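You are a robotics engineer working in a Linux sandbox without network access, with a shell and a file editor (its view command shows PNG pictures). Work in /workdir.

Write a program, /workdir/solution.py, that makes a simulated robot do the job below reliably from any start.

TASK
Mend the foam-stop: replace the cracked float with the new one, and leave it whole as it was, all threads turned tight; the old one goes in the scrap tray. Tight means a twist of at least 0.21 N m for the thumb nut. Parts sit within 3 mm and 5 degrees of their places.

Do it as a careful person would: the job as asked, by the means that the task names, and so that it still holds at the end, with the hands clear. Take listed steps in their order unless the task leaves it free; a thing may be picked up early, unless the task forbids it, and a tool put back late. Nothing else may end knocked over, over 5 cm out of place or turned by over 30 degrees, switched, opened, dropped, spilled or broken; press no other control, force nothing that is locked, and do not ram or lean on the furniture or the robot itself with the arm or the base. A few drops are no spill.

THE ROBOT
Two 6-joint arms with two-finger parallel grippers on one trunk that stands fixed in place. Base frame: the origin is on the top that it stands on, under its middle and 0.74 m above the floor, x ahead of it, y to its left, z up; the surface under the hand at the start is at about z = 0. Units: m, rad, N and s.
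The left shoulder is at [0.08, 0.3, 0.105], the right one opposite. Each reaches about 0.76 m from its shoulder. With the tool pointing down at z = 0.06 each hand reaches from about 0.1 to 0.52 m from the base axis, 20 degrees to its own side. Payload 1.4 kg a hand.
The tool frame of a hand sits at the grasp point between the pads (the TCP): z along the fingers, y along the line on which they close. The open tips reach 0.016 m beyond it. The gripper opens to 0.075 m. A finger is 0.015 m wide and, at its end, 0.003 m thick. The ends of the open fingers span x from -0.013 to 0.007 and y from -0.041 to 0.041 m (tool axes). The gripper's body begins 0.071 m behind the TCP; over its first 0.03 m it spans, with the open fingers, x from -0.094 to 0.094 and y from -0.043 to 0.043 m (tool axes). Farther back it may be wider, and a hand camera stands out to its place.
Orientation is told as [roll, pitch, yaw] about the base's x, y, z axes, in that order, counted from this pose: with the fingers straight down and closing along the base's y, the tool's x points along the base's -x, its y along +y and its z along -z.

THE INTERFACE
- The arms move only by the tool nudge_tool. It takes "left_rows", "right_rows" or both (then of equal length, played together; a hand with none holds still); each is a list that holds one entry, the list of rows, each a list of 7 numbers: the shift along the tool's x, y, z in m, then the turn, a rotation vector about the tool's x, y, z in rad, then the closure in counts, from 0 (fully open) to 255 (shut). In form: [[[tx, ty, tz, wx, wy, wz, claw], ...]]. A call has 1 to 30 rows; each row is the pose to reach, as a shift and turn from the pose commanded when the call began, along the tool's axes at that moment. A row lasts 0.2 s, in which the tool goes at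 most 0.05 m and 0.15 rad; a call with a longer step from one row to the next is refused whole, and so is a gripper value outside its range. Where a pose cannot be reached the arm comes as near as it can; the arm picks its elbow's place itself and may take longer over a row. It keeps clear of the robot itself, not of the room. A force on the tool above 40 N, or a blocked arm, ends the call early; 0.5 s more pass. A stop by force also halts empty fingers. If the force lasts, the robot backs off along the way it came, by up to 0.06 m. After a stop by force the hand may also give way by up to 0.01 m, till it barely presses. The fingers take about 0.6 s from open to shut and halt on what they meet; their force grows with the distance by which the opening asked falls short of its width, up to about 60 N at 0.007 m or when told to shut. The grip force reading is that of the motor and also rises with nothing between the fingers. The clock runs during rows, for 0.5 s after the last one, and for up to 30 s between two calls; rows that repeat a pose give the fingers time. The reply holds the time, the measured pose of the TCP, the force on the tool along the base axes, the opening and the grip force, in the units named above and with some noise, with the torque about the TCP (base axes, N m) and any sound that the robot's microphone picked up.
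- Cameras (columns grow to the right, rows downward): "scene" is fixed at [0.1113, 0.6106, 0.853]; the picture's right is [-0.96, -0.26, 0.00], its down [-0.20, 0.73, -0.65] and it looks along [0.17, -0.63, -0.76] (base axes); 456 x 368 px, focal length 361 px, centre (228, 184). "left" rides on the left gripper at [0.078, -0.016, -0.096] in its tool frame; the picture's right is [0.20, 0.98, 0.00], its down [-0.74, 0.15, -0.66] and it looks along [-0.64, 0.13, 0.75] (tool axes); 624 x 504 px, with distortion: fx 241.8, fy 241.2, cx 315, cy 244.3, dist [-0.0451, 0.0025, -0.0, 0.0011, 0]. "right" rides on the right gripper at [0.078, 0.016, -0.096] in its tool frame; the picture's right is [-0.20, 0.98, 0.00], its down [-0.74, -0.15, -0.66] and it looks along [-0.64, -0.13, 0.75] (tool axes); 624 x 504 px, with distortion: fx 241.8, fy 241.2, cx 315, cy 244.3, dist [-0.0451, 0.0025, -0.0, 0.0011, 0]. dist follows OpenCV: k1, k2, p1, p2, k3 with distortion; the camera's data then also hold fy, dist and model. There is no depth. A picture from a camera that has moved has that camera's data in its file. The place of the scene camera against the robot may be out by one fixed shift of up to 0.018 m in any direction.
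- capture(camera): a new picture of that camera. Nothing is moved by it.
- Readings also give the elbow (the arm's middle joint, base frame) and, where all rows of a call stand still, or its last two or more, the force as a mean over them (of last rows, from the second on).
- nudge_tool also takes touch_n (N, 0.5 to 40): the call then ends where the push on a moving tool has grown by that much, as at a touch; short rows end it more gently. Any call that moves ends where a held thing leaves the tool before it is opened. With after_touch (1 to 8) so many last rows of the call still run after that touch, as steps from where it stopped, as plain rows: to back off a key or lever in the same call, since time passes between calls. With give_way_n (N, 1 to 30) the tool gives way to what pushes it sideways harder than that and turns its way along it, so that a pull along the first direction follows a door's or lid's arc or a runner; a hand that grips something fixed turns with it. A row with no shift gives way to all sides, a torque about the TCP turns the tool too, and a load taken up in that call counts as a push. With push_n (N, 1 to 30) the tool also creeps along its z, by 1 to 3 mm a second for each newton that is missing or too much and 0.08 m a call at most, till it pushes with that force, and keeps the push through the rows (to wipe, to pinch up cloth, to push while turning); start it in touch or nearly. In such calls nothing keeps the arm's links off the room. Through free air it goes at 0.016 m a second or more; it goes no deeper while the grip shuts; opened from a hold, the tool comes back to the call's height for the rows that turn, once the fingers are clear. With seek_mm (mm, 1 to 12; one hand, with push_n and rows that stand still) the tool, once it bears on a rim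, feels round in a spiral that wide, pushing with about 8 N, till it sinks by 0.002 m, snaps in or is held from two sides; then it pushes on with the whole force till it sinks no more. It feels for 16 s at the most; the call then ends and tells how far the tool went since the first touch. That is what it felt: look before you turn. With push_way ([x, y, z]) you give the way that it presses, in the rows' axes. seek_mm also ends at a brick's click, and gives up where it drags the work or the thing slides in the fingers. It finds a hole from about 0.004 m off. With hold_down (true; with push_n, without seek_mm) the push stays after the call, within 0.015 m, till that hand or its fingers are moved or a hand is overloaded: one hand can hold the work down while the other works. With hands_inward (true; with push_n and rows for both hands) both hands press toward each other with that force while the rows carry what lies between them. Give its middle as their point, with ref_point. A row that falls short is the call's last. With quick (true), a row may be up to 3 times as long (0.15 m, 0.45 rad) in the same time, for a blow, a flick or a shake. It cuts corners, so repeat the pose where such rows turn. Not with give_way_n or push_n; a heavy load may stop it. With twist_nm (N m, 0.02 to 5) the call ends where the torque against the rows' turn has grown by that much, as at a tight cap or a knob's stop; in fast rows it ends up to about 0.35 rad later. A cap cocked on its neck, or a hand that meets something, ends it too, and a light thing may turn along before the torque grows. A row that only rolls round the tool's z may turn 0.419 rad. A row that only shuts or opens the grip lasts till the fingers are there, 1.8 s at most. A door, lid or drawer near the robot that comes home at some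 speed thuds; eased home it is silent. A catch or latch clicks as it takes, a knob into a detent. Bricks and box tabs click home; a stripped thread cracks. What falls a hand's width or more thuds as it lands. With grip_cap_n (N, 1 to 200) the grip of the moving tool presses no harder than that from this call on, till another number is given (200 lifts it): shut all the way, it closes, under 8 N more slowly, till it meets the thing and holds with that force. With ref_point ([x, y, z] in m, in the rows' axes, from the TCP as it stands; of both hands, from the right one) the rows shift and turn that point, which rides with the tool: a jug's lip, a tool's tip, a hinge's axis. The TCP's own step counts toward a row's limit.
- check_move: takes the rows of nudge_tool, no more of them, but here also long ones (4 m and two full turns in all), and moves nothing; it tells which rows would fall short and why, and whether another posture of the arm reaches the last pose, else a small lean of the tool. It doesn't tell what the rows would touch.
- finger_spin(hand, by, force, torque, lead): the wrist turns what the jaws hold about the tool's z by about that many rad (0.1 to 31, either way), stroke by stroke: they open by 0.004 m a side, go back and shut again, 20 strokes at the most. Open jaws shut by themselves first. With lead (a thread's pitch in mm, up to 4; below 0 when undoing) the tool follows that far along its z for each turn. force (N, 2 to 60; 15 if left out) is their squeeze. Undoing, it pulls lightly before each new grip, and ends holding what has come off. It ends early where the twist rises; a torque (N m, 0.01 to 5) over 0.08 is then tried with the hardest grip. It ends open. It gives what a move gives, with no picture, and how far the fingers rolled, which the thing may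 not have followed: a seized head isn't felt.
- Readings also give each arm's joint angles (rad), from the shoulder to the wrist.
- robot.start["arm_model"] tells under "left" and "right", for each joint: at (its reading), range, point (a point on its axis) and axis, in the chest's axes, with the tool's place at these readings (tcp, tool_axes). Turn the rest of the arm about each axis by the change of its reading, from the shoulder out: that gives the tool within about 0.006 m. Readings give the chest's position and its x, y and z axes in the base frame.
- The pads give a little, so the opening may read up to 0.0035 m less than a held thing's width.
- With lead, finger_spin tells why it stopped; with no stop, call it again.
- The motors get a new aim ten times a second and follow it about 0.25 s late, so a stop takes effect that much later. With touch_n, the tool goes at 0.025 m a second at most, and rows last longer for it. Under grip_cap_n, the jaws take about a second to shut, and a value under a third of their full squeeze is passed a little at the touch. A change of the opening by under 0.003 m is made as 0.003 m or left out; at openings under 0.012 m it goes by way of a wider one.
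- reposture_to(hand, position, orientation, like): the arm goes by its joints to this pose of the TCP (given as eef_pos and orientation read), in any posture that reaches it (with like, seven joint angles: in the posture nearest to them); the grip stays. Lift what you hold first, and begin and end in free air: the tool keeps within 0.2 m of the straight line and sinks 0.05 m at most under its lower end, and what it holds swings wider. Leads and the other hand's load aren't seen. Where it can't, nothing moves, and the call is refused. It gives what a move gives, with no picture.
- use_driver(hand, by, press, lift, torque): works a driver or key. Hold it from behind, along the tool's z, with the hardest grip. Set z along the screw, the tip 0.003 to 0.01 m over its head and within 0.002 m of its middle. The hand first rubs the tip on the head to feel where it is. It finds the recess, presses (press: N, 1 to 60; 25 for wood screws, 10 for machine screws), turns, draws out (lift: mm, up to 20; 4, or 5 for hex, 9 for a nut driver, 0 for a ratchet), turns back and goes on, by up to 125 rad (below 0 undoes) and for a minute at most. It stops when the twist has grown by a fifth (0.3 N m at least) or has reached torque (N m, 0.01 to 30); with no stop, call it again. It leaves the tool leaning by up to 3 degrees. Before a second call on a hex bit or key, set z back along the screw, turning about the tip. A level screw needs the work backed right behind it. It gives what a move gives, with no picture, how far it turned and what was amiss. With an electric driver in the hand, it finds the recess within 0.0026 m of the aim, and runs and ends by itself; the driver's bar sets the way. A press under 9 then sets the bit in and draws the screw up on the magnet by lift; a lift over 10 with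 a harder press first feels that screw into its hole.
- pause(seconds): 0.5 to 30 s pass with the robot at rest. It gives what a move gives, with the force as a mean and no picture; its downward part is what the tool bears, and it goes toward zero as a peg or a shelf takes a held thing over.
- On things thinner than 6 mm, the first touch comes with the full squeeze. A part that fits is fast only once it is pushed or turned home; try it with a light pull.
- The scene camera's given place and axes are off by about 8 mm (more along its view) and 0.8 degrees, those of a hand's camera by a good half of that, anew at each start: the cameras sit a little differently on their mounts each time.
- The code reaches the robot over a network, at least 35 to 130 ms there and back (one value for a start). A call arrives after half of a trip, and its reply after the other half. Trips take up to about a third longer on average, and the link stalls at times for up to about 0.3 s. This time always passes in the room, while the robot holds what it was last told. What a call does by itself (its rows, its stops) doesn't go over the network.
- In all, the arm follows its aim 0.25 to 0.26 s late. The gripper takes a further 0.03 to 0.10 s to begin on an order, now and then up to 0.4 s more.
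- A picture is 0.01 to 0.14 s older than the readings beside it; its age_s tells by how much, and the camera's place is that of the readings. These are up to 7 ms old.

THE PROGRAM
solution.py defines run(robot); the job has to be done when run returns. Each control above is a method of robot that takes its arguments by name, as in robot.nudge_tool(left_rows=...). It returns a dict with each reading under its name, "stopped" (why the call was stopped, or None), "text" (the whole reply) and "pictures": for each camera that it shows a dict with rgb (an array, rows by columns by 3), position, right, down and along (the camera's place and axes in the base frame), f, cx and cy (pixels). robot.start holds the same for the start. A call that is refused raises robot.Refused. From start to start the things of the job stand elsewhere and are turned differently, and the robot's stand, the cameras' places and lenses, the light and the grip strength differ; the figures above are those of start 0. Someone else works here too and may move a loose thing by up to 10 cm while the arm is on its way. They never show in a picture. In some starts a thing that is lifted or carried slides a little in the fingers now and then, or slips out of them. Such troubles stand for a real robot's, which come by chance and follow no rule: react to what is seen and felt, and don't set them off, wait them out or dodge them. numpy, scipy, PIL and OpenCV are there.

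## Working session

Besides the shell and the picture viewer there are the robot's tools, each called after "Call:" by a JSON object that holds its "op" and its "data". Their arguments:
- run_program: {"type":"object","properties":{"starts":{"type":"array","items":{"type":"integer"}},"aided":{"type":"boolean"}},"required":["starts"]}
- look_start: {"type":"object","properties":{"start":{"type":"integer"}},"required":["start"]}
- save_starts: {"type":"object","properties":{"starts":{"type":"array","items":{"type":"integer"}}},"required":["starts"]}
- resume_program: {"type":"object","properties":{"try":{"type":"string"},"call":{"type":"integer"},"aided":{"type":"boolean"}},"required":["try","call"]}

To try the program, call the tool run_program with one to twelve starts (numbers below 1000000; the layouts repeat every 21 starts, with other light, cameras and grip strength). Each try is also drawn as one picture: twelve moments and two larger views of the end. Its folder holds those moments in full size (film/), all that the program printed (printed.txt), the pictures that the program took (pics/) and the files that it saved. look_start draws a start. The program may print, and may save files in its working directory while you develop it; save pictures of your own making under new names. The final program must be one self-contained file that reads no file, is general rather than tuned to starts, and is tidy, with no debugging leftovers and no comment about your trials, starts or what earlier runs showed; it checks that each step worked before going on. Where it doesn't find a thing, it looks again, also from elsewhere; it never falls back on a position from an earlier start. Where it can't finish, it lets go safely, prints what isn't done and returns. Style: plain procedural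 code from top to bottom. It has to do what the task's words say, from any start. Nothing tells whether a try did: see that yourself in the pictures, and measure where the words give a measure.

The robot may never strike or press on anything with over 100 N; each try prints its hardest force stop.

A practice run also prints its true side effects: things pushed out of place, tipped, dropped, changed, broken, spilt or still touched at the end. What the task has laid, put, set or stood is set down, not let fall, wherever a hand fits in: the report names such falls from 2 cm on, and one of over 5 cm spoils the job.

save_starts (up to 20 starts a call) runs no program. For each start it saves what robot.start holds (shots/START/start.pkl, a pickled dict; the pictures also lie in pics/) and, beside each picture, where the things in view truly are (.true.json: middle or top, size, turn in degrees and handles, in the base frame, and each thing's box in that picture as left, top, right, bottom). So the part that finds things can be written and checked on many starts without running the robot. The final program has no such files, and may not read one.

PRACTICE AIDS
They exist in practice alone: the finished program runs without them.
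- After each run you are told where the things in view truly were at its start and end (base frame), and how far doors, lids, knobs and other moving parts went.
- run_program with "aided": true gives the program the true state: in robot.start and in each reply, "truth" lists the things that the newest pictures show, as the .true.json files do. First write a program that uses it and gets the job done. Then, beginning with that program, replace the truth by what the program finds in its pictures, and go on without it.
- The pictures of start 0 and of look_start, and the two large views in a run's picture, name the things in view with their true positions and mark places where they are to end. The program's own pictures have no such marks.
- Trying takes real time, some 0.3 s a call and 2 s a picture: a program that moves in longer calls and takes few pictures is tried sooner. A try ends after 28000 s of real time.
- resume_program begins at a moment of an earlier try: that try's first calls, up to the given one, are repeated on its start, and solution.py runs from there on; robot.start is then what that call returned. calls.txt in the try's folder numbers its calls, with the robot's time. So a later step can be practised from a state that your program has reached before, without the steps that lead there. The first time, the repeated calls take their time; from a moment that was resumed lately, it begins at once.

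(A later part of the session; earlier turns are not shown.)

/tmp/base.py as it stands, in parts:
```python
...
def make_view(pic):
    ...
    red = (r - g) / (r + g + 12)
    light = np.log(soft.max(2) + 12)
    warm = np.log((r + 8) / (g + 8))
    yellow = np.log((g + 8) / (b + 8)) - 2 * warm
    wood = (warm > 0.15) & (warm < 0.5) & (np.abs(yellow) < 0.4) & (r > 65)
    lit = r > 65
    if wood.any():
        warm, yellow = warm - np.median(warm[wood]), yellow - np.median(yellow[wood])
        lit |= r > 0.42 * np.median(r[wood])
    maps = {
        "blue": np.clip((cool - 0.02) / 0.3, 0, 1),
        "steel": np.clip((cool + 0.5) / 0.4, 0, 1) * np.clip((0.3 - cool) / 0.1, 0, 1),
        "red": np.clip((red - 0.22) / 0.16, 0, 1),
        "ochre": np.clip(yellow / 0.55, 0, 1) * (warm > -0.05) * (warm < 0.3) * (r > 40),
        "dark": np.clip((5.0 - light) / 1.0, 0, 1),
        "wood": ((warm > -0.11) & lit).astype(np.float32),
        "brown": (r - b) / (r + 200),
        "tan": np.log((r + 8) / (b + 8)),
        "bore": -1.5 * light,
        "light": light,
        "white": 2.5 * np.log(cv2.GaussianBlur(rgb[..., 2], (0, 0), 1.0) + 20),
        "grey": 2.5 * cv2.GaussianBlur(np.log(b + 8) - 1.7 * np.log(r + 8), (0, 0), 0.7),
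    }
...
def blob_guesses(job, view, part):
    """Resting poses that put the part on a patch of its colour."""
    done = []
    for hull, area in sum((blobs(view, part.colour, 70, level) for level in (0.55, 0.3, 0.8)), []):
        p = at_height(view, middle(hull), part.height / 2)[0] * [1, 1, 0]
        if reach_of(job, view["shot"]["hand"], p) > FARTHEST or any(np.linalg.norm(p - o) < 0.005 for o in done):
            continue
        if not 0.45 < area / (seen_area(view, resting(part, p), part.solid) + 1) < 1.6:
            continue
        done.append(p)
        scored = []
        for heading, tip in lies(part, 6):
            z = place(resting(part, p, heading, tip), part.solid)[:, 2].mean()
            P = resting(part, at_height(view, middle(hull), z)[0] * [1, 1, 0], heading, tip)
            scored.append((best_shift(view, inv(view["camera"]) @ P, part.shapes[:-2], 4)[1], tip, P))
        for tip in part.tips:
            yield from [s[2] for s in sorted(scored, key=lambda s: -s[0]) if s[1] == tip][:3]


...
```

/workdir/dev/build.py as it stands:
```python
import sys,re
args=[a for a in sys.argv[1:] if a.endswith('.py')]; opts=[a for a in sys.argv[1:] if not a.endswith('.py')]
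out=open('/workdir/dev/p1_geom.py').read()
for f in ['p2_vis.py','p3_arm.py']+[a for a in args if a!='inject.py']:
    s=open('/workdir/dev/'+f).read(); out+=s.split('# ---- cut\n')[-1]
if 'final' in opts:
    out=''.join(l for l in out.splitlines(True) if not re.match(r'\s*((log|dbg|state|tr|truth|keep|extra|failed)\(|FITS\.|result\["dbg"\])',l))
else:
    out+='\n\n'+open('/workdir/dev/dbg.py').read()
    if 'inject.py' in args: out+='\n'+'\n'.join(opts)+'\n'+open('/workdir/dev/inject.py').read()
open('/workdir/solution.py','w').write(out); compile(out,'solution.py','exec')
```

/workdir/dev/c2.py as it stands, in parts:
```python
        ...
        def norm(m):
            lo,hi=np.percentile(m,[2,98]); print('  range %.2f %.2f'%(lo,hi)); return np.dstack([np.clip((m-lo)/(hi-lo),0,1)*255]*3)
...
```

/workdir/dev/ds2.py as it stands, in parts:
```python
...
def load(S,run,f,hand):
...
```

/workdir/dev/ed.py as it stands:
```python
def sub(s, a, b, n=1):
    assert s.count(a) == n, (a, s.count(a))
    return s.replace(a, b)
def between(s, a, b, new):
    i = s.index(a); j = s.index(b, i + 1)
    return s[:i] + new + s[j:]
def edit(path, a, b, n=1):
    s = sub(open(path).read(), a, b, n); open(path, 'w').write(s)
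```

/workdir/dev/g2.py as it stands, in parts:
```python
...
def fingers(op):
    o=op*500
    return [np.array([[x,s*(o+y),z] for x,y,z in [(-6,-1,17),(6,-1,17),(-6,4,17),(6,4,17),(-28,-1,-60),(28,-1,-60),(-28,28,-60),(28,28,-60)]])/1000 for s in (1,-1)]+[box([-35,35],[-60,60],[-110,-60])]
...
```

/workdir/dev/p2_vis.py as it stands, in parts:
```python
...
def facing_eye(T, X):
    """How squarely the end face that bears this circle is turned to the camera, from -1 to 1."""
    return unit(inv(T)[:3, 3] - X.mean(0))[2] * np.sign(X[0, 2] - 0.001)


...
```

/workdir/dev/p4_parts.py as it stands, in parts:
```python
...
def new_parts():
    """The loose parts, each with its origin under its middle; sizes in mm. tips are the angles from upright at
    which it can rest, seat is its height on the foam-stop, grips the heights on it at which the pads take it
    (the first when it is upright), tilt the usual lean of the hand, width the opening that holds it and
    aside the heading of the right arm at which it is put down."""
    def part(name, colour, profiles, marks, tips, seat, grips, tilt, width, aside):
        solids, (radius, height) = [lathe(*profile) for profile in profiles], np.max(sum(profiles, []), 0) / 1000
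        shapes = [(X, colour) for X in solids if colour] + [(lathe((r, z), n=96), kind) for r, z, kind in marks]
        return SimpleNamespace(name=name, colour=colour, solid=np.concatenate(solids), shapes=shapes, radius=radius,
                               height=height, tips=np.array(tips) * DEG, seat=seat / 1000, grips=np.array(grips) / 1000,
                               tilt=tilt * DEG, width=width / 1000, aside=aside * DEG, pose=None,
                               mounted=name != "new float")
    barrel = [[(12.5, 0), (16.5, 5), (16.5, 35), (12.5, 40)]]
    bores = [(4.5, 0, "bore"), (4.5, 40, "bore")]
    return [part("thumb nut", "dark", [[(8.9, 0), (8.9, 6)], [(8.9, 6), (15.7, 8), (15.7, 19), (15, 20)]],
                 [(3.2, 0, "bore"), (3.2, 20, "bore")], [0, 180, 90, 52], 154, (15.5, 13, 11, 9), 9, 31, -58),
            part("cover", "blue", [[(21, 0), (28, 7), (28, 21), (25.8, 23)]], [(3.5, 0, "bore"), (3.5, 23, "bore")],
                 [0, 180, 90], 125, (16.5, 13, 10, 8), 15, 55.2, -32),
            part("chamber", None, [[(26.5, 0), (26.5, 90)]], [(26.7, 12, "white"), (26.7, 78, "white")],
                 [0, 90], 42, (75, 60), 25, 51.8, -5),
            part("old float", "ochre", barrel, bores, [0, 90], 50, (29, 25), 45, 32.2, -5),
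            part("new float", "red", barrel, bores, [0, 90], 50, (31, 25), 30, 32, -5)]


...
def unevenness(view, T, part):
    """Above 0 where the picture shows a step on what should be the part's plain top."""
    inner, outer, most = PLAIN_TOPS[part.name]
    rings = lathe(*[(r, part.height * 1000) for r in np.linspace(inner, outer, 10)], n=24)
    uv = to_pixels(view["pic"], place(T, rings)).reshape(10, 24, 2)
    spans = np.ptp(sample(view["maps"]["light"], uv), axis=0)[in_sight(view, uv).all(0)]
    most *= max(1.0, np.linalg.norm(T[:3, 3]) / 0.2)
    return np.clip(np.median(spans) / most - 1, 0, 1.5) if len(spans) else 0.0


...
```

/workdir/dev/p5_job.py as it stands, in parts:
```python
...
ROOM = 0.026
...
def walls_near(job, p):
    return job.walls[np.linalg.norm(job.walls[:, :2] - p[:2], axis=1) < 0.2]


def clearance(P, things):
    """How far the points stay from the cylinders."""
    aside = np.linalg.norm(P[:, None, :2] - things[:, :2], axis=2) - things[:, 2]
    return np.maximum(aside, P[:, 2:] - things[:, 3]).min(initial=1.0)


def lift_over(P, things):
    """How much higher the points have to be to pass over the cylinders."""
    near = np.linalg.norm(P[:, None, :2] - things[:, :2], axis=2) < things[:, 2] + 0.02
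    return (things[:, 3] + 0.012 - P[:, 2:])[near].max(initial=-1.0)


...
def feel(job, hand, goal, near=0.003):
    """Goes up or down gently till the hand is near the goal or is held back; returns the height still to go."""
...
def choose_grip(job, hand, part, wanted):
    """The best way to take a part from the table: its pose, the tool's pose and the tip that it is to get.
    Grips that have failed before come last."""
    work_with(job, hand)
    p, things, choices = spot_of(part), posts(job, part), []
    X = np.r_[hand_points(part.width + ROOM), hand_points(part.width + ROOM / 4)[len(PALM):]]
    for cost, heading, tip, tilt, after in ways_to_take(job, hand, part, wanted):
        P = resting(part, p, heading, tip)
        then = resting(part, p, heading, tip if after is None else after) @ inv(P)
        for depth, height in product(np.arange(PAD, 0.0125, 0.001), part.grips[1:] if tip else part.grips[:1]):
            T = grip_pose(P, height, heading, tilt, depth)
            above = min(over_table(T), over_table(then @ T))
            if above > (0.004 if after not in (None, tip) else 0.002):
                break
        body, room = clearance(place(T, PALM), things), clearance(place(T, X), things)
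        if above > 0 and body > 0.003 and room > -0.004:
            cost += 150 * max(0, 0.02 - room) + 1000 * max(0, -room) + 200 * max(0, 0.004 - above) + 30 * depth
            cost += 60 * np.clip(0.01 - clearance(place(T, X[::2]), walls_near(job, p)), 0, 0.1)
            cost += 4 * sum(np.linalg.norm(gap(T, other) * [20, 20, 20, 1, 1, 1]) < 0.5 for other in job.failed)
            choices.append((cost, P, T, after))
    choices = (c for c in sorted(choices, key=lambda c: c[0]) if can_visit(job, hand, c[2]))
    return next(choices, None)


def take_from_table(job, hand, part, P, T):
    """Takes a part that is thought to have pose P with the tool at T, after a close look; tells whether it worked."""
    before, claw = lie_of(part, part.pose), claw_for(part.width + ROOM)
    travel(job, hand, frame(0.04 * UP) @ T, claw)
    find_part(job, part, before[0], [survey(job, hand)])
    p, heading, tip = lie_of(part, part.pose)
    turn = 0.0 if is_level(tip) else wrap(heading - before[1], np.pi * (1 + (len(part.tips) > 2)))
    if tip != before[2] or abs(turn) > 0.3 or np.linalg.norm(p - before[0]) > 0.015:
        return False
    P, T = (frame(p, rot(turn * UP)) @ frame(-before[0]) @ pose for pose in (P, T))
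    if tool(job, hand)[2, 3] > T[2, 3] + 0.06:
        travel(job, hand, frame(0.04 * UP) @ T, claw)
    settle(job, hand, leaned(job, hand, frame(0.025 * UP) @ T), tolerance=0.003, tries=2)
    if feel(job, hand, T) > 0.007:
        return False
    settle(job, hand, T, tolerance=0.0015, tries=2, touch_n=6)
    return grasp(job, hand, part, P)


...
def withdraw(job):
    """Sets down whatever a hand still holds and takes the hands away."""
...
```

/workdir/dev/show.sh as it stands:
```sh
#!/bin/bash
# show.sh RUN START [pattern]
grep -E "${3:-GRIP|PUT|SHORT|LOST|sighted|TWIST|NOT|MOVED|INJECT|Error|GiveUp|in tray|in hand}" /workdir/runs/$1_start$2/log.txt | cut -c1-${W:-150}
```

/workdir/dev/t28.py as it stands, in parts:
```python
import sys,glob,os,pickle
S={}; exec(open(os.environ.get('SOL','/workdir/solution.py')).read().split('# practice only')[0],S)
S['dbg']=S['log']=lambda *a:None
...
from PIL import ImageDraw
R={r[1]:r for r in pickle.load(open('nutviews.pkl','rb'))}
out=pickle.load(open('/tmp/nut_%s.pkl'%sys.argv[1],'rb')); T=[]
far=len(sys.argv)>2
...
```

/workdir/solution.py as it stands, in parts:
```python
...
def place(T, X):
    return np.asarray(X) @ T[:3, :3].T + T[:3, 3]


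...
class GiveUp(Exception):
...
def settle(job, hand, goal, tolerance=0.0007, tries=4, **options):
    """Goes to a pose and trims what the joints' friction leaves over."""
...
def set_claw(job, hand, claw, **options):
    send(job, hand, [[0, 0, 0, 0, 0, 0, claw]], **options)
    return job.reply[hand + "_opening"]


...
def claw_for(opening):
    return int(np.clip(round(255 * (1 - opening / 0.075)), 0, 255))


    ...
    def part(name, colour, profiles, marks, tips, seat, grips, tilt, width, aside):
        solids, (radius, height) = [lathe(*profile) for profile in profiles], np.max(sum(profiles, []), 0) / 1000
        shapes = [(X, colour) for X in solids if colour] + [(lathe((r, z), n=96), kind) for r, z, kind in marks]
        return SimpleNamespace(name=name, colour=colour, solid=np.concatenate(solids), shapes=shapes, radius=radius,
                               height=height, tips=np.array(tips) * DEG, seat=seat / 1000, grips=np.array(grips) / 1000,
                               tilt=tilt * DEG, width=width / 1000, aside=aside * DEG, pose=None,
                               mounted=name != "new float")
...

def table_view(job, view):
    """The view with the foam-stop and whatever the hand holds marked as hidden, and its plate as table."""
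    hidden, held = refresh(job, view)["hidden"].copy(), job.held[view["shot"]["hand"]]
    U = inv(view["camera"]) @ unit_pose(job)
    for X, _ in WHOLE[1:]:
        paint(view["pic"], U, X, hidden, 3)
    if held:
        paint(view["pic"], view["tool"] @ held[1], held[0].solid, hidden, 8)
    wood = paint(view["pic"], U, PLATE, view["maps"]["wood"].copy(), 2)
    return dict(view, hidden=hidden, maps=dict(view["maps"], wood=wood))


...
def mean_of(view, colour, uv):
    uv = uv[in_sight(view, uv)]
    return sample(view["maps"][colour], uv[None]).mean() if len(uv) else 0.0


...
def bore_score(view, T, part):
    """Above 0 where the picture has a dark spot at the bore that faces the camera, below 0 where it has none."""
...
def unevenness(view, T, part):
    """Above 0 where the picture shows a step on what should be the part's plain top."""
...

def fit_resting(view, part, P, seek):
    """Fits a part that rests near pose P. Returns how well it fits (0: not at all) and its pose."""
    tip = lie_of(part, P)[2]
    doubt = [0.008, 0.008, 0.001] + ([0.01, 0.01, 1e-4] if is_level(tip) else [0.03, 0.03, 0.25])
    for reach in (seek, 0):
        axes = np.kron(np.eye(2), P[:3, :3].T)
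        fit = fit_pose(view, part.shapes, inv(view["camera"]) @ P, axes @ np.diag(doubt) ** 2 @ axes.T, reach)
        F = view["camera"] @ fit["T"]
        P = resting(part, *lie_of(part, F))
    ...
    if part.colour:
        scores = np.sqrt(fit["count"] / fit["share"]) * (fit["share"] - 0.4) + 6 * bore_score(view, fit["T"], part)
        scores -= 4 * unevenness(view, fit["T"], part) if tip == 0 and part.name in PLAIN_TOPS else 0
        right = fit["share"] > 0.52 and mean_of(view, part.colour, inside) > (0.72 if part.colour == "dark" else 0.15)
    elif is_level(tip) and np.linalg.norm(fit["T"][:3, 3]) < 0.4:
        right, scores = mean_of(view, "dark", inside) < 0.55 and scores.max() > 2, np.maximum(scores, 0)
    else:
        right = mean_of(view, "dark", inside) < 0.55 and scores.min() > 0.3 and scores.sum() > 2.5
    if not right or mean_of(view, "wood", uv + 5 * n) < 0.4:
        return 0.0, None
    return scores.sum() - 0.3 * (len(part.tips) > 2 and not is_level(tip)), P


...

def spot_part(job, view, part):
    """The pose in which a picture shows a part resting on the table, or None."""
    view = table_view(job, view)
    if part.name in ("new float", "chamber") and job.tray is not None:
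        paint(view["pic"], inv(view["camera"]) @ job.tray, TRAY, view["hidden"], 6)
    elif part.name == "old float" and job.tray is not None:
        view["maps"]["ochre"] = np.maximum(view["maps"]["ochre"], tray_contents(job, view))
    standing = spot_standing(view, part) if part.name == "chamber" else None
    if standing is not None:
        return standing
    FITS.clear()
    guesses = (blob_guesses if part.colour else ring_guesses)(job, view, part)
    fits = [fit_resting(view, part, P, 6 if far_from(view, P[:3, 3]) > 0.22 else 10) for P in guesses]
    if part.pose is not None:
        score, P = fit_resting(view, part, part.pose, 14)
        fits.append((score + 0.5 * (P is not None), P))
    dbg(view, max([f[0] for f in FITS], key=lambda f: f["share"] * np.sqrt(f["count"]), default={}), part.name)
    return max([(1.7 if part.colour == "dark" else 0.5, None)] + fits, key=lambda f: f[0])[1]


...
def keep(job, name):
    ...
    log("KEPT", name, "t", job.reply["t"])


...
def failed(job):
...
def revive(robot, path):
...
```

View /tmp/m.png

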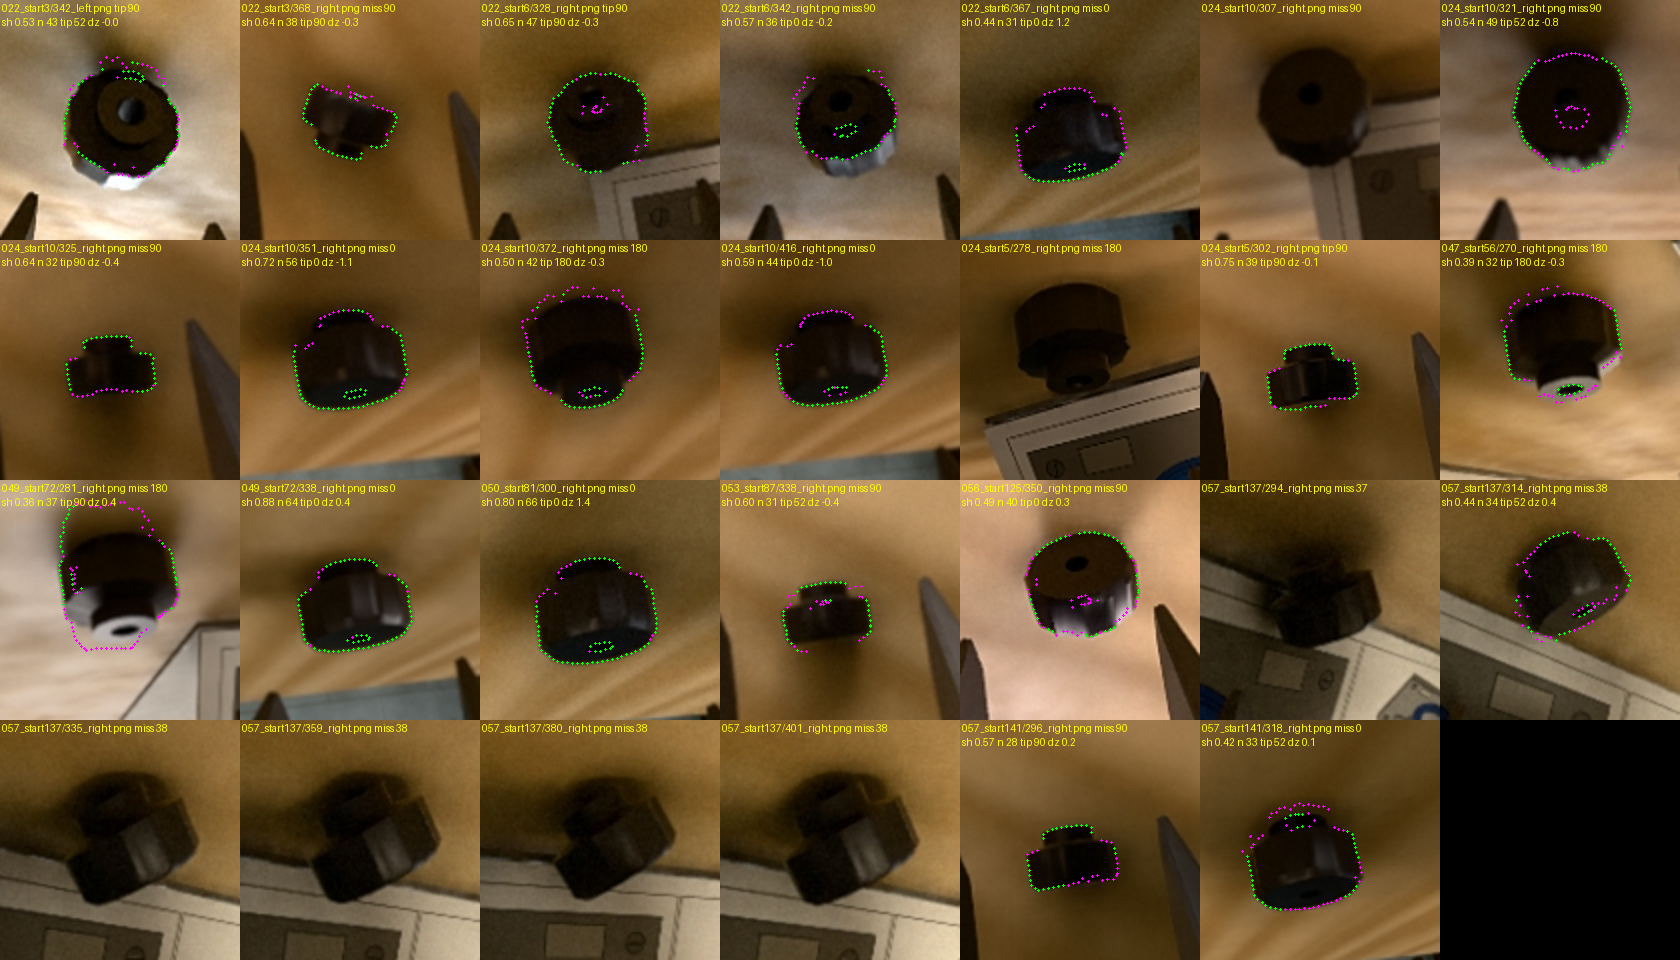

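```bash
cd /workdir/dev; python3 - <<'EOF'
s=open('/tmp/base.py').read()
a=s.replace('"dark": np.clip((5.0 - light) / 1.0, 0, 1),','"dark": np.clip(5.0 - light, 0, 1.5),').replace('for level in (0.55, 0.3, 0.8))','for level in (0.55, 0.3, 0.8, 1.1))')
assert a!=s; open('/tmp/va.py','w').write(a)
b=a.replace('lit |= r > 0.42 * np.median(r[wood])','lit |= r > 0.3 * np.median(r[wood])'); assert b!=a; open('/tmp/vb.py','w').write(b)
EOF
SOL=/tmp/va.py python3 t27.py va;  SOL=/tmp/vb.py python3 t27.py vb
```

```text
[(('far', 'miss'), 31), (('far', 'none'), 26), (('far', 'ok'), 107), (('far', 'tip'), 3), (('near', 'miss'), 17), (('near', 'ok'), 360), (('near', 'tip'), 1)]
err near [ 4.51  6.92 12.03]
022_start3/pics/342_left.png 0.14 miss 0 90.0 0
022_start6/pics/328_right.png 0.16 tip 4 90.0 52
024_start10/pics/307_right.png 0.15 miss 0 90.0 0
024_start10/pics/321_right.png 0.15 miss 0 90.0 0
024_start10/pics/351_right.png 0.15 miss 0 0.0 0
024_start10/pics/416_right.png 0.15 miss 0 0.0 0
024_start5/pics/278_right.png 0.15 miss 0 180.0 0
047_start56/pics/270_right.png 0.15 miss 0 180.0 0
049_start72/pics/281_right.png 0.15 miss 0 180.0 0
049_start72/pics/338_right.png 0.15 miss 0 0.0 0
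056_start125/pics/350_right.png 0.15 miss 0 90.0 0
057_start137/pics/294_right.png 0.15 miss 0 37.0 0
057_start137/pics/314_right.png 0.15 miss 0 38.0 0
057_start137/pics/335_right.png 0.13 miss 0 38.0 0
057_start137/pics/359_right.png 0.13 miss 0 38.0 0
057_start137/pics/380_right.png 0.14 miss 0 38.0 0
057_start137/pics/401_right.png 0.13 miss 0 38.0 0
057_start141/pics/318_right.png 0.15 miss 0 0.0 0
[(('far', 'miss'), 31), (('far', 'none'), 26), (('far', 'ok'), 107), (('far', 'tip'), 3), (('near', 'miss'), 16), (('near', 'ok'), 360), (('near', 'tip'), 2)]
err near [ 4.51  6.92 12.03]
022_start3/pics/342_left.png 0.14 tip 7 90.0 52
022_start6/pics/328_right.png 0.16 tip 4 90.0 52
024_start10/pics/307_right.png 0.15 miss 0 90.0 0
024_start10/pics/321_right.png 0.15 miss 0 90.0 0
024_start10/pics/351_right.png 0.15 miss 0 0.0 0
024_start10/pics/416_right.png 0.15 miss 0 0.0 0
024_start5/pics/278_right.png 0.15 miss 0 180.0 0
047_start56/pics/270_right.png 0.15 miss 0 180.0 0
049_start72/pics/281_right.png 0.15 miss 0 180.0 0
049_start72/pics/338_right.png 0.15 miss 0 0.0 0
056_start125/pics/350_right.png 0.15 miss 0 90.0 0
057_start137/pics/294_right.png 0.15 miss 0 37.0 0
057_start137/pics/314_right.png 0.15 miss 0 38.0 0
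057_start137/pics/335_right.png 0.13 miss 0 38.0 0
057_start137/pics/359_right.png 0.13 miss 0 38.0 0
057_start137/pics/380_right.png 0.14 miss 0 38.0 0
057_start137/pics/401_right.png 0.13 miss 0 38.0 0
057_start141/pics/318_right.png 0.15 miss 0 0.0 0
```

```bash
cd /workdir/dev; cat > t29.py <<'EOF'
import sys,glob,os,pickle
src=open(os.environ.get('SOL','/workdir/solution.py')).read().split('# practice only')[0]
src=src.replace('''    if not right or mean_of(view, "wood", uv + 5 * n) < 0.4:''','''    WHY.append((round(fit["share"],2),fit["count"],round(np.degrees(tip)),'score %.1f bore %.2f unev %.2f dark %.2f wood %.2f'%(scores.sum(),bore_score(view, fit["T"], part),unevenness(view, fit["T"], part),mean_of(view,'dark',inside),mean_of(view, "wood", uv + 5 * n)),P[:2,3].round(3)))
    if not right or mean_of(view, "wood", uv + 5 * n) < 0.4:''')
S={'WHY':[]}; exec(src,S)
S['dbg']=S['log']=lambda *a:None
from ds2 import *
R={r[1]:r for r in pickle.load(open('nutviews.pkl','rb'))}
out=pickle.load(open('/tmp/nut_%s.pkl'%sys.argv[1],'rb')); T=[]
for o in out:
    if o[1]<0.26 and o[2] not in('ok','none'):
        run,f,hand,nm,c,yaw,tilt=R[o[0]]
        job,v=load(S,run,f,hand); part=job.parts[0]; part.mounted=False
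        for p in job.parts[1:3]: p.mounted=True
        tip=part.tips[np.argmin(np.abs(np.degrees(part.tips)-tilt))]
        print(f[8:],o[2],tilt,c)
        S['WHY'].clear(); S['spot_part'](job,v,part)
        for h,t in S['lies'](part,6):
            if t==tip: S['fit_resting'](S['table_view'](job,v),part,S['resting'](part,c*[1,1,0],h,t),14)
        for w in sorted(S['WHY'],key=lambda w:-w[0])[:2]: print('     ',*w)
EOF
SOL=/tmp/va.py python3 t29.py va
```

```text
022_start3/pics/342_left.png miss 90.0 [0.31 0.03 0.02]
      0.71 58 90 score 4.5 bore 0.28 unev 0.90 dark 1.27 wood 0.33 [0.3  0.03]
      0.57 46 52 score 1.6 bore 0.00 unev 0.81 dark 1.34 wood 0.37 [0.3  0.03]
022_start6/pics/328_right.png tip 90.0 [ 0.39 -0.31  0.02]
      0.75 47 90 score 4.4 bore 0.28 unev 0.05 dark 1.46 wood 0.82 [ 0.37 -0.31]
      0.73 46 90 score 4.3 bore 0.28 unev 0.04 dark 1.46 wood 0.83 [ 0.37 -0.31]
024_start10/pics/307_right.png miss 90.0 [ 0.41 -0.25  0.02]
      0.81 72 90 score 5.5 bore 0.28 unev 0.00 dark 1.41 wood 0.82 [ 0.41 -0.25]
      0.8 71 90 score 5.4 bore 0.28 unev 0.00 dark 1.41 wood 0.82 [ 0.41 -0.25]
024_start10/pics/321_right.png miss 90.0 [ 0.2  -0.52  0.02]
      0.71 63 90 score 4.6 bore 0.28 unev 0.00 dark 1.48 wood 0.81 [ 0.21 -0.51]
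      0.63 56 90 score 3.6 bore 0.24 unev 0.28 dark 1.47 wood 0.81 [ 0.19 -0.52]
024_start10/pics/351_right.png miss 0.0 [ 0.21 -0.52  0.01]
      0.86 65 0 score 1.3 bore 0.00 unev 0.67 dark 1.41 wood 0.82 [ 0.2  -0.52]
      0.86 65 0 score 1.4 bore 0.00 unev 0.64 dark 1.41 wood 0.82 [ 0.2  -0.52]
024_start10/pics/416_right.png miss 0.0 [ 0.21 -0.52  0.01]
      0.81 61 0 score -0.5 bore 0.00 unev 1.02 dark 1.42 wood 0.78 [ 0.2  -0.52]
      0.81 61 0 score -0.5 bore 0.00 unev 1.02 dark 1.42 wood 0.77 [ 0.2  -0.52]
024_start5/pics/278_right.png miss 180.0 [ 0.44 -0.33  0.01]
      0.58 48 180 score 0.9 bore -0.12 unev 0.00 dark 1.47 wood 0.61 [ 0.44 -0.33]
      0.57 47 180 score 0.7 bore -0.14 unev 0.00 dark 1.47 wood 0.60 [ 0.44 -0.33]
047_start56/pics/270_right.png miss 180.0 [ 0.38 -0.15  0.01]
      0.57 47 180 score 3.2 bore 0.28 unev 0.00 dark 1.24 wood 0.94 [ 0.38 -0.15]
      0.34 39 90 score -0.6 bore 0.00 unev 0.00 dark 0.58 wood 1.00 [ 0.31 -0.17]
049_start72/pics/281_right.png miss 180.0 [ 0.42 -0.26  0.01]
      0.61 51 180 score 3.6 bore 0.28 unev 0.00 dark 1.20 wood 0.62 [ 0.42 -0.26]
      0.35 36 90 score -0.5 bore 0.00 unev 0.62 dark 1.08 wood 0.70 [ 0.4  -0.25]
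049_start72/pics/338_right.png miss 0.0 [ 0.2  -0.52  0.01]
      0.9 66 0 score 0.8 bore 0.00 unev 0.88 dark 1.30 wood 0.93 [ 0.2  -0.52]
      0.9 66 0 score 0.9 bore 0.00 unev 0.86 dark 1.30 wood 0.93 [ 0.2  -0.52]
056_start125/pics/350_right.png miss 90.0 [ 0.2  -0.51  0.02]
      0.84 57 90 score 5.3 bore 0.28 unev 0.00 dark 1.09 wood 1.00 [ 0.2 -0.5]
      0.84 57 90 score 5.3 bore 0.28 unev 0.00 dark 1.09 wood 1.00 [ 0.2 -0.5]
057_start137/pics/294_right.png miss 37.0 [ 0.5  -0.11  0.01]
      0.48 38 52 score 0.4 bore -0.04 unev 0.01 dark 1.44 wood 0.23 [ 0.49 -0.12]
      0.46 37 52 score 0.3 bore -0.04 unev 0.02 dark 1.44 wood 0.24 [ 0.49 -0.12]
057_start137/pics/314_right.png miss 38.0 [ 0.5  -0.11  0.01]
      0.51 39 52 score 0.9 bore 0.00 unev 0.00 dark 1.25 wood 0.78 [ 0.49 -0.12]
      0.49 35 180 score 2.4 bore 0.28 unev 0.00 dark 1.16 wood 0.69 [ 0.5 -0.1]
057_start137/pics/335_right.png miss 38.0 [ 0.5  -0.11  0.01]
      0.49 48 52 score 0.9 bore 0.00 unev 0.21 dark 1.31 wood 0.53 [ 0.49 -0.12]
      0.41 38 52 score -1.2 bore -0.22 unev 1.09 dark 1.27 wood 0.51 [ 0.51 -0.11]
057_start137/pics/359_right.png miss 38.0 [ 0.5  -0.11  0.01]
      0.47 47 52 score 0.7 bore 0.00 unev 0.44 dark 1.31 wood 0.62 [ 0.49 -0.12]
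      0.44 44 52 score 0.4 bore 0.00 unev 0.21 dark 1.31 wood 0.63 [ 0.49 -0.12]
057_start137/pics/380_right.png miss 38.0 [ 0.5  -0.11  0.01]
      0.46 42 52 score 0.6 bore 0.00 unev 0.00 dark 1.36 wood 0.60 [ 0.49 -0.12]
      0.46 42 52 score 0.6 bore 0.00 unev 0.00 dark 1.36 wood 0.60 [ 0.49 -0.12]
057_start137/pics/401_right.png miss 38.0 [ 0.5  -0.11  0.01]
      0.46 46 52 score 0.6 bore 0.00 unev 0.40 dark 1.25 wood 0.62 [ 0.49 -0.12]
      0.45 45 52 score 0.5 bore 0.00 unev 0.70 dark 1.26 wood 0.62 [ 0.49 -0.12]
057_start141/pics/318_right.png miss 0.0 [ 0.21 -0.52  0.01]
      0.66 49 0 score 2.3 bore 0.00 unev 0.00 dark 1.44 wood 0.65 [ 0.2  -0.52]
      0.55 41 0 score 1.3 bore 0.00 unev 0.00 dark 1.44 wood 0.64 [ 0.2  -0.52]
```

```bash
cd /workdir/runs; grep -h "TRUE thumb nut" 0[2-5]*/log.txt | awk -F'[][,]' '$4<0.03 {print $4, $5}' | awk '{print $1, $NF}' | sort | uniq -c | sort -k3 -n; for d in 0[2-5]*/; do grep -h "TRUE thumb nut" $d/log.txt 2>/dev/null | awk -v d=$d '$NF>20 && $NF<80 {print d,$0}' | head -1; done
```

```text
    347 0.01 0
      6 0.012 18
      7 0.013 37
     11 0.013 38
     13 0.015 90
    113 0.016 90
     86 0.01 180
057_start137/      TRUE thumb nut [0.5, -0.106, 0.013] yaw -85.0 tilt 37
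```

```bash
cd /workdir; grep -l "thumb nut" runs/0[01]*/printed.txt 2>/dev/null | wc -l; grep -h "thumb nut.*tilt" runs/0[01]*/log.txt runs/0[01]*/printed.txt 2>/dev/null | grep -o "0\.0[01][0-9]*\] yaw [-0-9.]* tilt [0-9]*" | awk '{print $1,$NF}' | sort | uniq -c; grep -h "sighted thumb nut.* 52\. *\]" -A1 runs/0[2-5]*/log.txt | grep TRUE | awk '{print $NF}' | sort | uniq -c; grep -l "TRUE thumb nut.*tilt 18$" runs/*/log.txt
```

```text
5
      1 0.014] 1
     29 0.01] 0
      4 37
     10 38
runs/046_start43/log.txt
```

```bash
cd /workdir/dev; python3 - <<'EOF'
from ed import edit
edit('p2_vis.py','"dark": np.clip((5.0 - light) / 1.0, 0, 1),','"dark": np.clip(5.0 - light, 0, 1.5),')
edit('p4_parts.py','for level in (0.55, 0.3, 0.8))','for level in (0.55, 0.3, 0.8, 1.1))')
edit('p4_parts.py','[0, 180, 90, 52]','[0, 180, 90, 37]')
edit('p4_parts.py','''    return np.clip(np.median(spans) / most - 1, 0, 1.5) if len(spans) else 0.0''','''    return np.clip(np.median(spans) / most - 1, 0, 1.5) if len(spans) and facing_eye(T, rings) > 0.3 else 0.0''')
EOF
grep -n '"dark"' p?_*.py; python3 build.py p4_parts.py p5_job.py; cp /workdir/solution.py /tmp/vc.py; SOL=/tmp/vc.py python3 t27.py vc; SOL=/tmp/vc.py python3 t29.py vc
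```

```text
p2_vis.py:27:        "dark": np.clip(5.0 - light, 0, 1.5),
p3_arm.py:186:    fit = sight(job, dict(view, hidden=hidden), "tool", [(X, "dark") for X in tips], least=30)
p4_parts.py:32:    return [part("thumb nut", "dark", [[(8.9, 0), (8.9, 6)], [(8.9, 6), (15.7, 8), (15.7, 19), (15, 20)]],
p4_parts.py:228:        right = fit["share"] > 0.52 and mean_of(view, part.colour, inside) > (0.72 if part.colour == "dark" else 0.15)
p4_parts.py:230:        right, scores = mean_of(view, "dark", inside) < 0.55 and scores.max() > 2, np.maximum(scores, 0)
p4_parts.py:232:        right = mean_of(view, "dark", inside) < 0.55 and scores.min() > 0.3 and scores.sum() > 2.5
p4_parts.py:329:    return max([(1.7 if part.colour == "dark" else 0.5, None)] + fits, key=lambda f: f[0])[1]
p4_parts.py:342:    log("  on cover", off * 1000, mean_of(view, "dark", inside), mean_of(view, "blue", inside))
p4_parts.py:343:    there = mean_of(view, "dark", inside) > 0.7 and mean_of(view, "blue", inside) < 0.5
[(('far', 'miss'), 22), (('far', 'none'), 25), (('far', 'ok'), 117), (('far', 'tip'), 3), (('near', 'miss'), 12), (('near', 'ok'), 362), (('near', 'tip'), 4)]
err near [ 4.47  6.81 12.03]
022_start3/pics/342_left.png 0.14 miss 0 90.0 0
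022_start6/pics/328_right.png 0.16 tip 3 90.0 37
024_start10/pics/307_right.png 0.15 miss 0 90.0 0
024_start10/pics/321_right.png 0.15 miss 0 90.0 0
024_start5/pics/278_right.png 0.15 miss 0 180.0 0
024_start5/pics/302_right.png 0.18 tip 11 90.0 37
047_start56/pics/270_right.png 0.15 miss 0 180.0 0
049_start72/pics/281_right.png 0.15 miss 0 180.0 0
049_start72/pics/320_right.png 0.16 tip 5 90.0 37
056_start125/pics/350_right.png 0.15 miss 0 90.0 0
057_start137/pics/294_right.png 0.15 miss 0 37.0 0
057_start137/pics/335_right.png 0.13 miss 0 38.0 0
057_start137/pics/359_right.png 0.13 miss 0 38.0 0
057_start137/pics/380_right.png 0.14 miss 0 38.0 0
057_start137/pics/401_right.png 0.13 miss 0 38.0 0
057_start141/pics/318_right.png 0.15 tip 7 0.0 37
022_start3/pics/342_left.png miss 90.0 [0.31 0.03 0.02]
      0.71 58 90 score 4.5 bore 0.28 unev 0.00 dark 1.27 wood 0.33 [0.3  0.03]
      0.54 41 37 score 2.4 bore 0.20 unev 1.18 dark 1.29 wood 0.32 [0.32 0.04]
022_start6/pics/328_right.png tip 90.0 [ 0.39 -0.31  0.02]
      0.75 47 90 score 4.4 bore 0.28 unev 0.00 dark 1.46 wood 0.82 [ 0.37 -0.31]
      0.73 46 90 score 4.3 bore 0.28 unev 0.00 dark 1.46 wood 0.83 [ 0.37 -0.31]
024_start10/pics/307_right.png miss 90.0 [ 0.41 -0.25  0.02]
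      0.81 72 90 score 5.5 bore 0.28 unev 0.00 dark 1.41 wood 0.82 [ 0.41 -0.25]
      0.8 71 90 score 5.4 bore 0.28 unev 0.00 dark 1.41 wood 0.82 [ 0.41 -0.25]
024_start10/pics/321_right.png miss 90.0 [ 0.2  -0.52  0.02]
      0.71 63 90 score 4.6 bore 0.28 unev 0.00 dark 1.48 wood 0.81 [ 0.21 -0.51]
      0.63 56 90 score 3.6 bore 0.24 unev 0.00 dark 1.47 wood 0.81 [ 0.19 -0.52]
024_start5/pics/278_right.png miss 180.0 [ 0.44 -0.33  0.01]
      0.58 48 180 score 0.9 bore -0.12 unev 0.00 dark 1.47 wood 0.61 [ 0.44 -0.33]
      0.57 47 180 score 0.7 bore -0.14 unev 0.00 dark 1.47 wood 0.60 [ 0.44 -0.33]
024_start5/pics/302_right.png tip 90.0 [ 0.2  -0.51  0.02]
      0.78 39 90 score 2.7 bore 0.00 unev 0.00 dark 1.40 wood 0.84 [ 0.2  -0.51]
      0.76 39 90 score 2.6 bore 0.00 unev 0.00 dark 1.41 wood 0.85 [ 0.2  -0.51]
047_start56/pics/270_right.png miss 180.0 [ 0.38 -0.15  0.01]
      0.57 47 180 score 3.2 bore 0.28 unev 0.00 dark 1.24 wood 0.94 [ 0.38 -0.15]
      0.36 29 37 score -0.3 bore 0.00 unev 0.00 dark 1.24 wood 0.85 [ 0.38 -0.17]
049_start72/pics/281_right.png miss 180.0 [ 0.42 -0.26  0.01]
      0.61 51 180 score 3.6 bore 0.28 unev 0.00 dark 1.20 wood 0.62 [ 0.42 -0.26]
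      0.35 36 90 score -0.5 bore 0.00 unev 0.00 dark 1.08 wood 0.70 [ 0.4  -0.25]
049_start72/pics/320_right.png tip 90.0 [ 0.2  -0.51  0.02]
      0.94 58 90 score 5.9 bore 0.28 unev 0.00 dark 1.28 wood 1.00 [ 0.21 -0.51]
      0.94 58 90 score 5.9 bore 0.28 unev 0.00 dark 1.28 wood 1.00 [ 0.21 -0.51]
056_start125/pics/350_right.png miss 90.0 [ 0.2  -0.51  0.02]
      0.84 57 90 score 5.3 bore 0.28 unev 0.00 dark 1.09 wood 1.00 [ 0.2 -0.5]
      0.84 57 90 score 5.3 bore 0.28 unev 0.00 dark 1.09 wood 1.00 [ 0.2 -0.5]
057_start137/pics/294_right.png miss 37.0 [ 0.5  -0.11  0.01]
      0.51 38 37 score 0.9 bore 0.00 unev 0.00 dark 1.45 wood 0.21 [ 0.5  -0.11]
      0.46 34 37 score 0.5 bore 0.00 unev 0.00 dark 1.45 wood 0.21 [ 0.49 -0.12]
057_start137/pics/335_right.png miss 38.0 [ 0.5  -0.11  0.01]
      0.54 44 37 score 1.2 bore 0.00 unev 0.00 dark 1.31 wood 0.35 [ 0.5  -0.11]
      0.38 41 37 score -1.3 bore -0.18 unev 1.12 dark 1.24 wood 0.52 [ 0.51 -0.1 ]
057_start137/pics/359_right.png miss 38.0 [ 0.5  -0.11  0.01]
      0.55 44 37 score 1.3 bore 0.00 unev 0.00 dark 1.31 wood 0.43 [ 0.5  -0.11]
      0.54 43 37 score 1.2 bore 0.00 unev 0.00 dark 1.31 wood 0.41 [ 0.5  -0.11]
057_start137/pics/380_right.png miss 38.0 [ 0.5  -0.11  0.01]
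      0.64 47 37 score 2.1 bore 0.00 unev 0.00 dark 1.39 wood 0.47 [ 0.5  -0.11]
      0.64 47 37 score 2.0 bore 0.00 unev 0.00 dark 1.39 wood 0.47 [ 0.5  -0.11]
057_start137/pics/401_right.png miss 38.0 [ 0.5  -0.11  0.01]
      0.55 46 37 score 1.4 bore 0.00 unev 0.00 dark 1.25 wood 0.43 [ 0.5  -0.11]
      0.38 33 37 score -0.2 bore 0.00 unev 0.00 dark 1.24 wood 0.64 [ 0.49 -0.11]
057_start141/pics/318_right.png tip 0.0 [ 0.21 -0.52  0.01]
      0.66 50 37 score 2.2 bore 0.00 unev 0.00 dark 1.44 wood 0.66 [ 0.2  -0.51]
      0.66 49 0 score 2.3 bore 0.00 unev 0.00 dark 1.44 wood 0.65 [ 0.2  -0.52]
```

```bash
cd /workdir/dev; python3 - <<'EOF'
from ed import edit
edit('p5_job.py','''def lift_over(P, things):
    """How much higher the points have to be to pass over the cylinders."""
    near = np.linalg.norm(P[:, None, :2] - things[:, :2], axis=2) < things[:, 2] + 0.02
''','''def lift_over(P, things, margin=0.02):
    """How much higher the points have to be to pass over the cylinders."""
    near = np.linalg.norm(P[:, None, :2] - things[:, :2], axis=2) < things[:, 2] + margin
''')
edit('p5_job.py','''            cost += 60 * np.clip(0.01 - clearance(place(T, X[::2]), walls_near(job, p)), 0, 0.1)
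''','''            cost += 50 * max(0, lift_over(place(T, X[::2]), walls_near(job, p), 0.008))
''')
edit('p5_job.py','''    if feel(job, hand, T) > 0.007:
        return False
    settle(job, hand, T, tolerance=0.0015''','''    short = feel(job, hand, T)
    if 0.004 < short < 0.014:
        set_claw(job, hand, claw_for(part.width + ROOM / 4))
        short = feel(job, hand, T)
    if short > 0.007:
        return False
    settle(job, hand, T, tolerance=0.0015''')
edit('p5_job.py','''    """Takes a part that is thought to have pose P with the tool at T, after a close look; tells whether it worked."""''','''    """Takes a part that is thought to have pose P with the tool at T, after a close look; tells whether it worked.
    Where a fingertip is held back by something beside the part, the fingers draw closer."""''')
EOF
cat > r4.py <<'EOF'
# ---- cut


def run(robot):
    job = revive(robot, PKL)
    nut, cover, chamber, old, new = job.parts
    steps = eval(STEPS)
    try:
        for _ in range(len(steps) + 20):
            do, part = steps[0]
            keep(job, "%s_%s" % (do.__name__, part.name.replace(" ", "_")))
            try:
                do(job, part)
                steps.pop(0)
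            except Lost as lost:
                print("The %s has left the fingers." % lost.args[0].name)
                if do is not recover:
                    steps.insert(0, (recover, lost.args[0]))
            except Blocked as why:
                print("Trying again: %s." % why)
            if not steps:
                break
    except (GiveUp, robot.Refused) as why:
        print("Stopped: %s." % why)
        failed(job)
    withdraw(job)
    print("left", steps and steps[0][0].__name__)
EOF
python3 build.py p4_parts.py p5_job.py r4.py; cat >> /workdir/solution.py <<'EOF'
PKL="/workdir/runs/057_start137/recover_thumb_nut.pkl"; STEPS="[(recover,nut),(fasten,nut)]"
EOF
```

```text
(no output)
```

Call:
{"op": "resume_program", "data": {"try": "057_start137", "call": 230, "aided": true}}

```text
start 137: the program ran to its end; ended at 614 s after 150 calls; force stops 0; side effects: none; picture: runs/058_start137/film.png
truly, at the start (base frame, m): new float middle [0.259, -0.266, 0.02], turned 111.0 degrees; clear chamber middle [0.295, -0.152, 0.087], turned -90.0 degrees; chamber cover middle [0.295, -0.152, 0.136], turned -90.0 degrees; thumb nut middle [0.295, -0.152, 0.158], turned -90.0 degrees; cracked float middle [0.295, -0.152, 0.07], turned -90.0 degrees; scrap tray top [0.385, 0.231, 0.004], turned -109.0 degrees; scrap tray middle [0.385, 0.231, 0.015], turned -109.0 degrees; cup of pale blue paint middle [0.155, 0.128, 0.045], turned -78.0 degrees; leaflet middle [0.614, -0.012, 0.133], turned -92.0 degrees
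truly, at the end (base frame, m): new float middle [0.295, -0.152, 0.07], turned 149.0 degrees; clear chamber middle [0.296, -0.152, 0.087], turned -90.0 degrees; chamber cover middle [0.296, -0.152, 0.136], turned -95.0 degrees; thumb nut middle [0.295, -0.152, 0.158], turned -169.0 degrees; cracked float middle [0.386, 0.233, 0.024], turned -39.0 degrees; scrap tray top [0.385, 0.231, 0.004], turned -109.0 degrees; scrap tray middle [0.385, 0.231, 0.015], turned -109.0 degrees; cup of pale blue paint middle [0.155, 0.128, 0.045], turned -78.0 degrees
Trying again: the right hand can't get to where it has to go.
The thumb nut took 6.2 turns and a twist of 0.42 N m.
left []
```

```bash
cd /workdir/dev; W=200 ./show.sh 058 137 'GRIP|SHORT|sighted|MOVED|PUT|shut on|feel|LOST' | head -70
```

```text
  sighted thumb nut [ 497.08 -112.13    0.  ] [65.67 37.  ] 0.40
  sighted thumb nut [ 498.94 -108.17    0.  ] [65.94 37.  ] 0.37
t=382 GRIP right thumb nut cost 9.3 z [ 0.08  0.19 -0.98] at [ 498.83 -108.42   25.52] after 0.0
t=388 SHORT of [ 498.83 -108.42   65.52] right [ 475.77 -126.88   60.12] tilt 10.1 y_z -1.2 open 0.056 grip 0.0 F [2.1, 1.5, 0.5] M [-0.01, 0.01, -0.01] None
t=392 SHORT of [ 498.83 -108.42   65.52] right [ 476.44 -124.84   65.44] tilt 10.8 y_z -2.2 open 0.056 grip 0.2 F [-0.2, 0.0, 1.1] M [0.02, 0.02, -0.01] None
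t=395 SHORT of [ 498.83 -108.42   65.52] right [ 475.76 -127.93   59.13] tilt 10.5 y_z -1.7 open 0.056 grip 0.0 F [0.4, -0.5, 0.6] M [0.01, 0.0, 0.02] None
t=395 GRIP right thumb nut cost 13.2 z [ 0.26  0.59 -0.77] at [ 498.36 -109.46   19.57] after 0.6457718232379019
  sighted thumb nut [ 499.52 -107.88    0.  ] [64.98 37.  ] 0.36
  sighted thumb nut [ 499.61 -107.78    0.  ] [66.08 37.  ] 0.37
t=413 feel 19.6 right [ 494.5  -109.46   42.73] tilt 39.6 y_z 1.1 open 0.056 grip 0.1 F [-0.1, -0.3, -0.9] M [0.03, -0.01, 0.03] stopped in row 3 (right hand): the force on the tool changed by as much
t=414 feel 19.6 right [ 497.29 -109.54   41.7 ] tilt 40.0 y_z 0.5 open 0.056 grip 0.0 F [-1.3, 0.3, -0.9] M [-0.01, -0.02, -0.01] stopped in row 4 (right hand): the force on the tool changed by as muc
t=414 GRIP right thumb nut cost 13.3 z [ 0.08  0.19 -0.98] at [ 499.5  -108.03   25.52] after 0.0
t=419 SHORT of [ 499.5  -108.03   65.52] right [ 477.02 -127.87   60.82] tilt 10.4 y_z -2.4 open 0.056 grip 0.0 F [0.8, 1.2, 0.4] M [-0.04, 0.0, -0.01] None
t=422 SHORT of [ 499.5  -108.03   65.52] right [ 477.29 -124.35   62.83] tilt 10.5 y_z -1.7 open 0.056 grip 0.0 F [1.0, 0.2, 0.6] M [0.01, 0.02, -0.01] None
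t=426 MOVED leaflet [0.614, -0.012, 0.133] [0.619, -0.009, 0.133]
t=431 SHORT of [ 362.42 -167.81  210.  ] right [ 325.25 -183.26  192.34] tilt 16.4 y_z -2.7 open 0.056 grip 0.1 F [0.4, 0.6, 0.6] M [0.0, 0.02, 0.06] None
  sighted thumb nut [ 500.13 -109.39    0.  ] [65.09 37.  ] 0.37
  sighted thumb nut [ 500.46 -108.75    0.  ] [63.13 37.  ] 0.37
t=440 SHORT of [ 500.33 -109.     65.52] right [ 479.03 -128.25   61.51] tilt 10.4 y_z -1.7 open 0.056 grip 0.0 F [0.1, 0.4, 1.0] M [-0.02, 0.03, -0.01] None
t=446 feel 25.5 right [ 497.97 -109.74   40.94] tilt 12.0 y_z 0.1 open 0.056 grip 0.1 F [-0.6, -0.6, -0.4] M [-0.03, -0.01, 0.01] stopped in row 6 (right hand): the force on the tool changed by as muc
t=447 feel 25.5 right [ 496.77 -109.26   37.98] tilt 11.8 y_z 0.3 open 0.056 grip 0.1 F [-0.6, 0.2, 0.1] M [0.0, -0.01, -0.02] stopped in row 4 (right hand): the force on the tool changed by as much a
t=450 feel 25.5 right [ 500.67 -108.61   30.3 ] tilt 12.6 y_z -0.3 open 0.037 grip 0.0 F [-1.5, -1.3, 0.3] M [-0.03, -0.05, -0.02] None
t=451 feel 25.5 right [ 499.91 -107.83   26.23] tilt 12.2 y_z -0.4 open 0.037 grip 0.1 F [-2.3, 0.0, 0.2] M [0.02, -0.01, -0.01] None
t=453 shut on thumb nut right [ 500.68 -108.35   26.39] tilt 11.8 y_z 0.3 open 0.0312 grip 22.1 F [-0.6, -0.1, 1.3] M [0.01, -0.01, 0.01] None
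t=453 PUT thumb nut [ 198.98 -513.96    0.  ] z [ 0.42 -0.63 -0.66]
t=460 SHORT of [ 194.84 -507.72   60.7 ] right [ 390.78 -385.86   39.67] tilt 27.1 y_z -5.9 open 0.0312 grip 22.0 F [0.8, -1.0, -0.2] M [-0.03, 0.0, 0.0] None
t=467 feel 16.7 right [ 194.24 -509.81   17.39] tilt 49.3 y_z 0.3 open 0.0307 grip 21.7 F [0.0, 1.0, 0.5] M [0.0, 0.02, -0.01] None
  sighted thumb nut [ 200.57 -517.22    0.  ] [0. 0.] 0.14
t=469 GRIP right thumb nut cost 0.2 z [ 0.08 -0.13 -0.99] at [ 200.15 -516.56   20.44] after None
  sighted thumb nut [ 199.68 -518.12    0.  ] [0. 0.] 0.16
t=476 feel 20.4 right [ 199.52 -518.37   21.36] tilt 9.0 y_z 0.0 open 0.0568 grip 0.1 F [0.5, 0.2, 0.2] M [0.03, 0.0, -0.03] None
t=479 shut on thumb nut right [ 199.65 -516.98   18.77] tilt 9.0 y_z 0.2 open 0.0309 grip 21.3 F [0.0, 0.2, 0.0] M [0.02, -0.02, -0.03] None
t=493 feel 170.0 right [ 294.49 -151.42  171.69] tilt 9.4 y_z 0.1 open 0.0307 grip 20.5 F [1.1, 0.1, 2.0] M [-0.05, 0.08, 0.03] None
```

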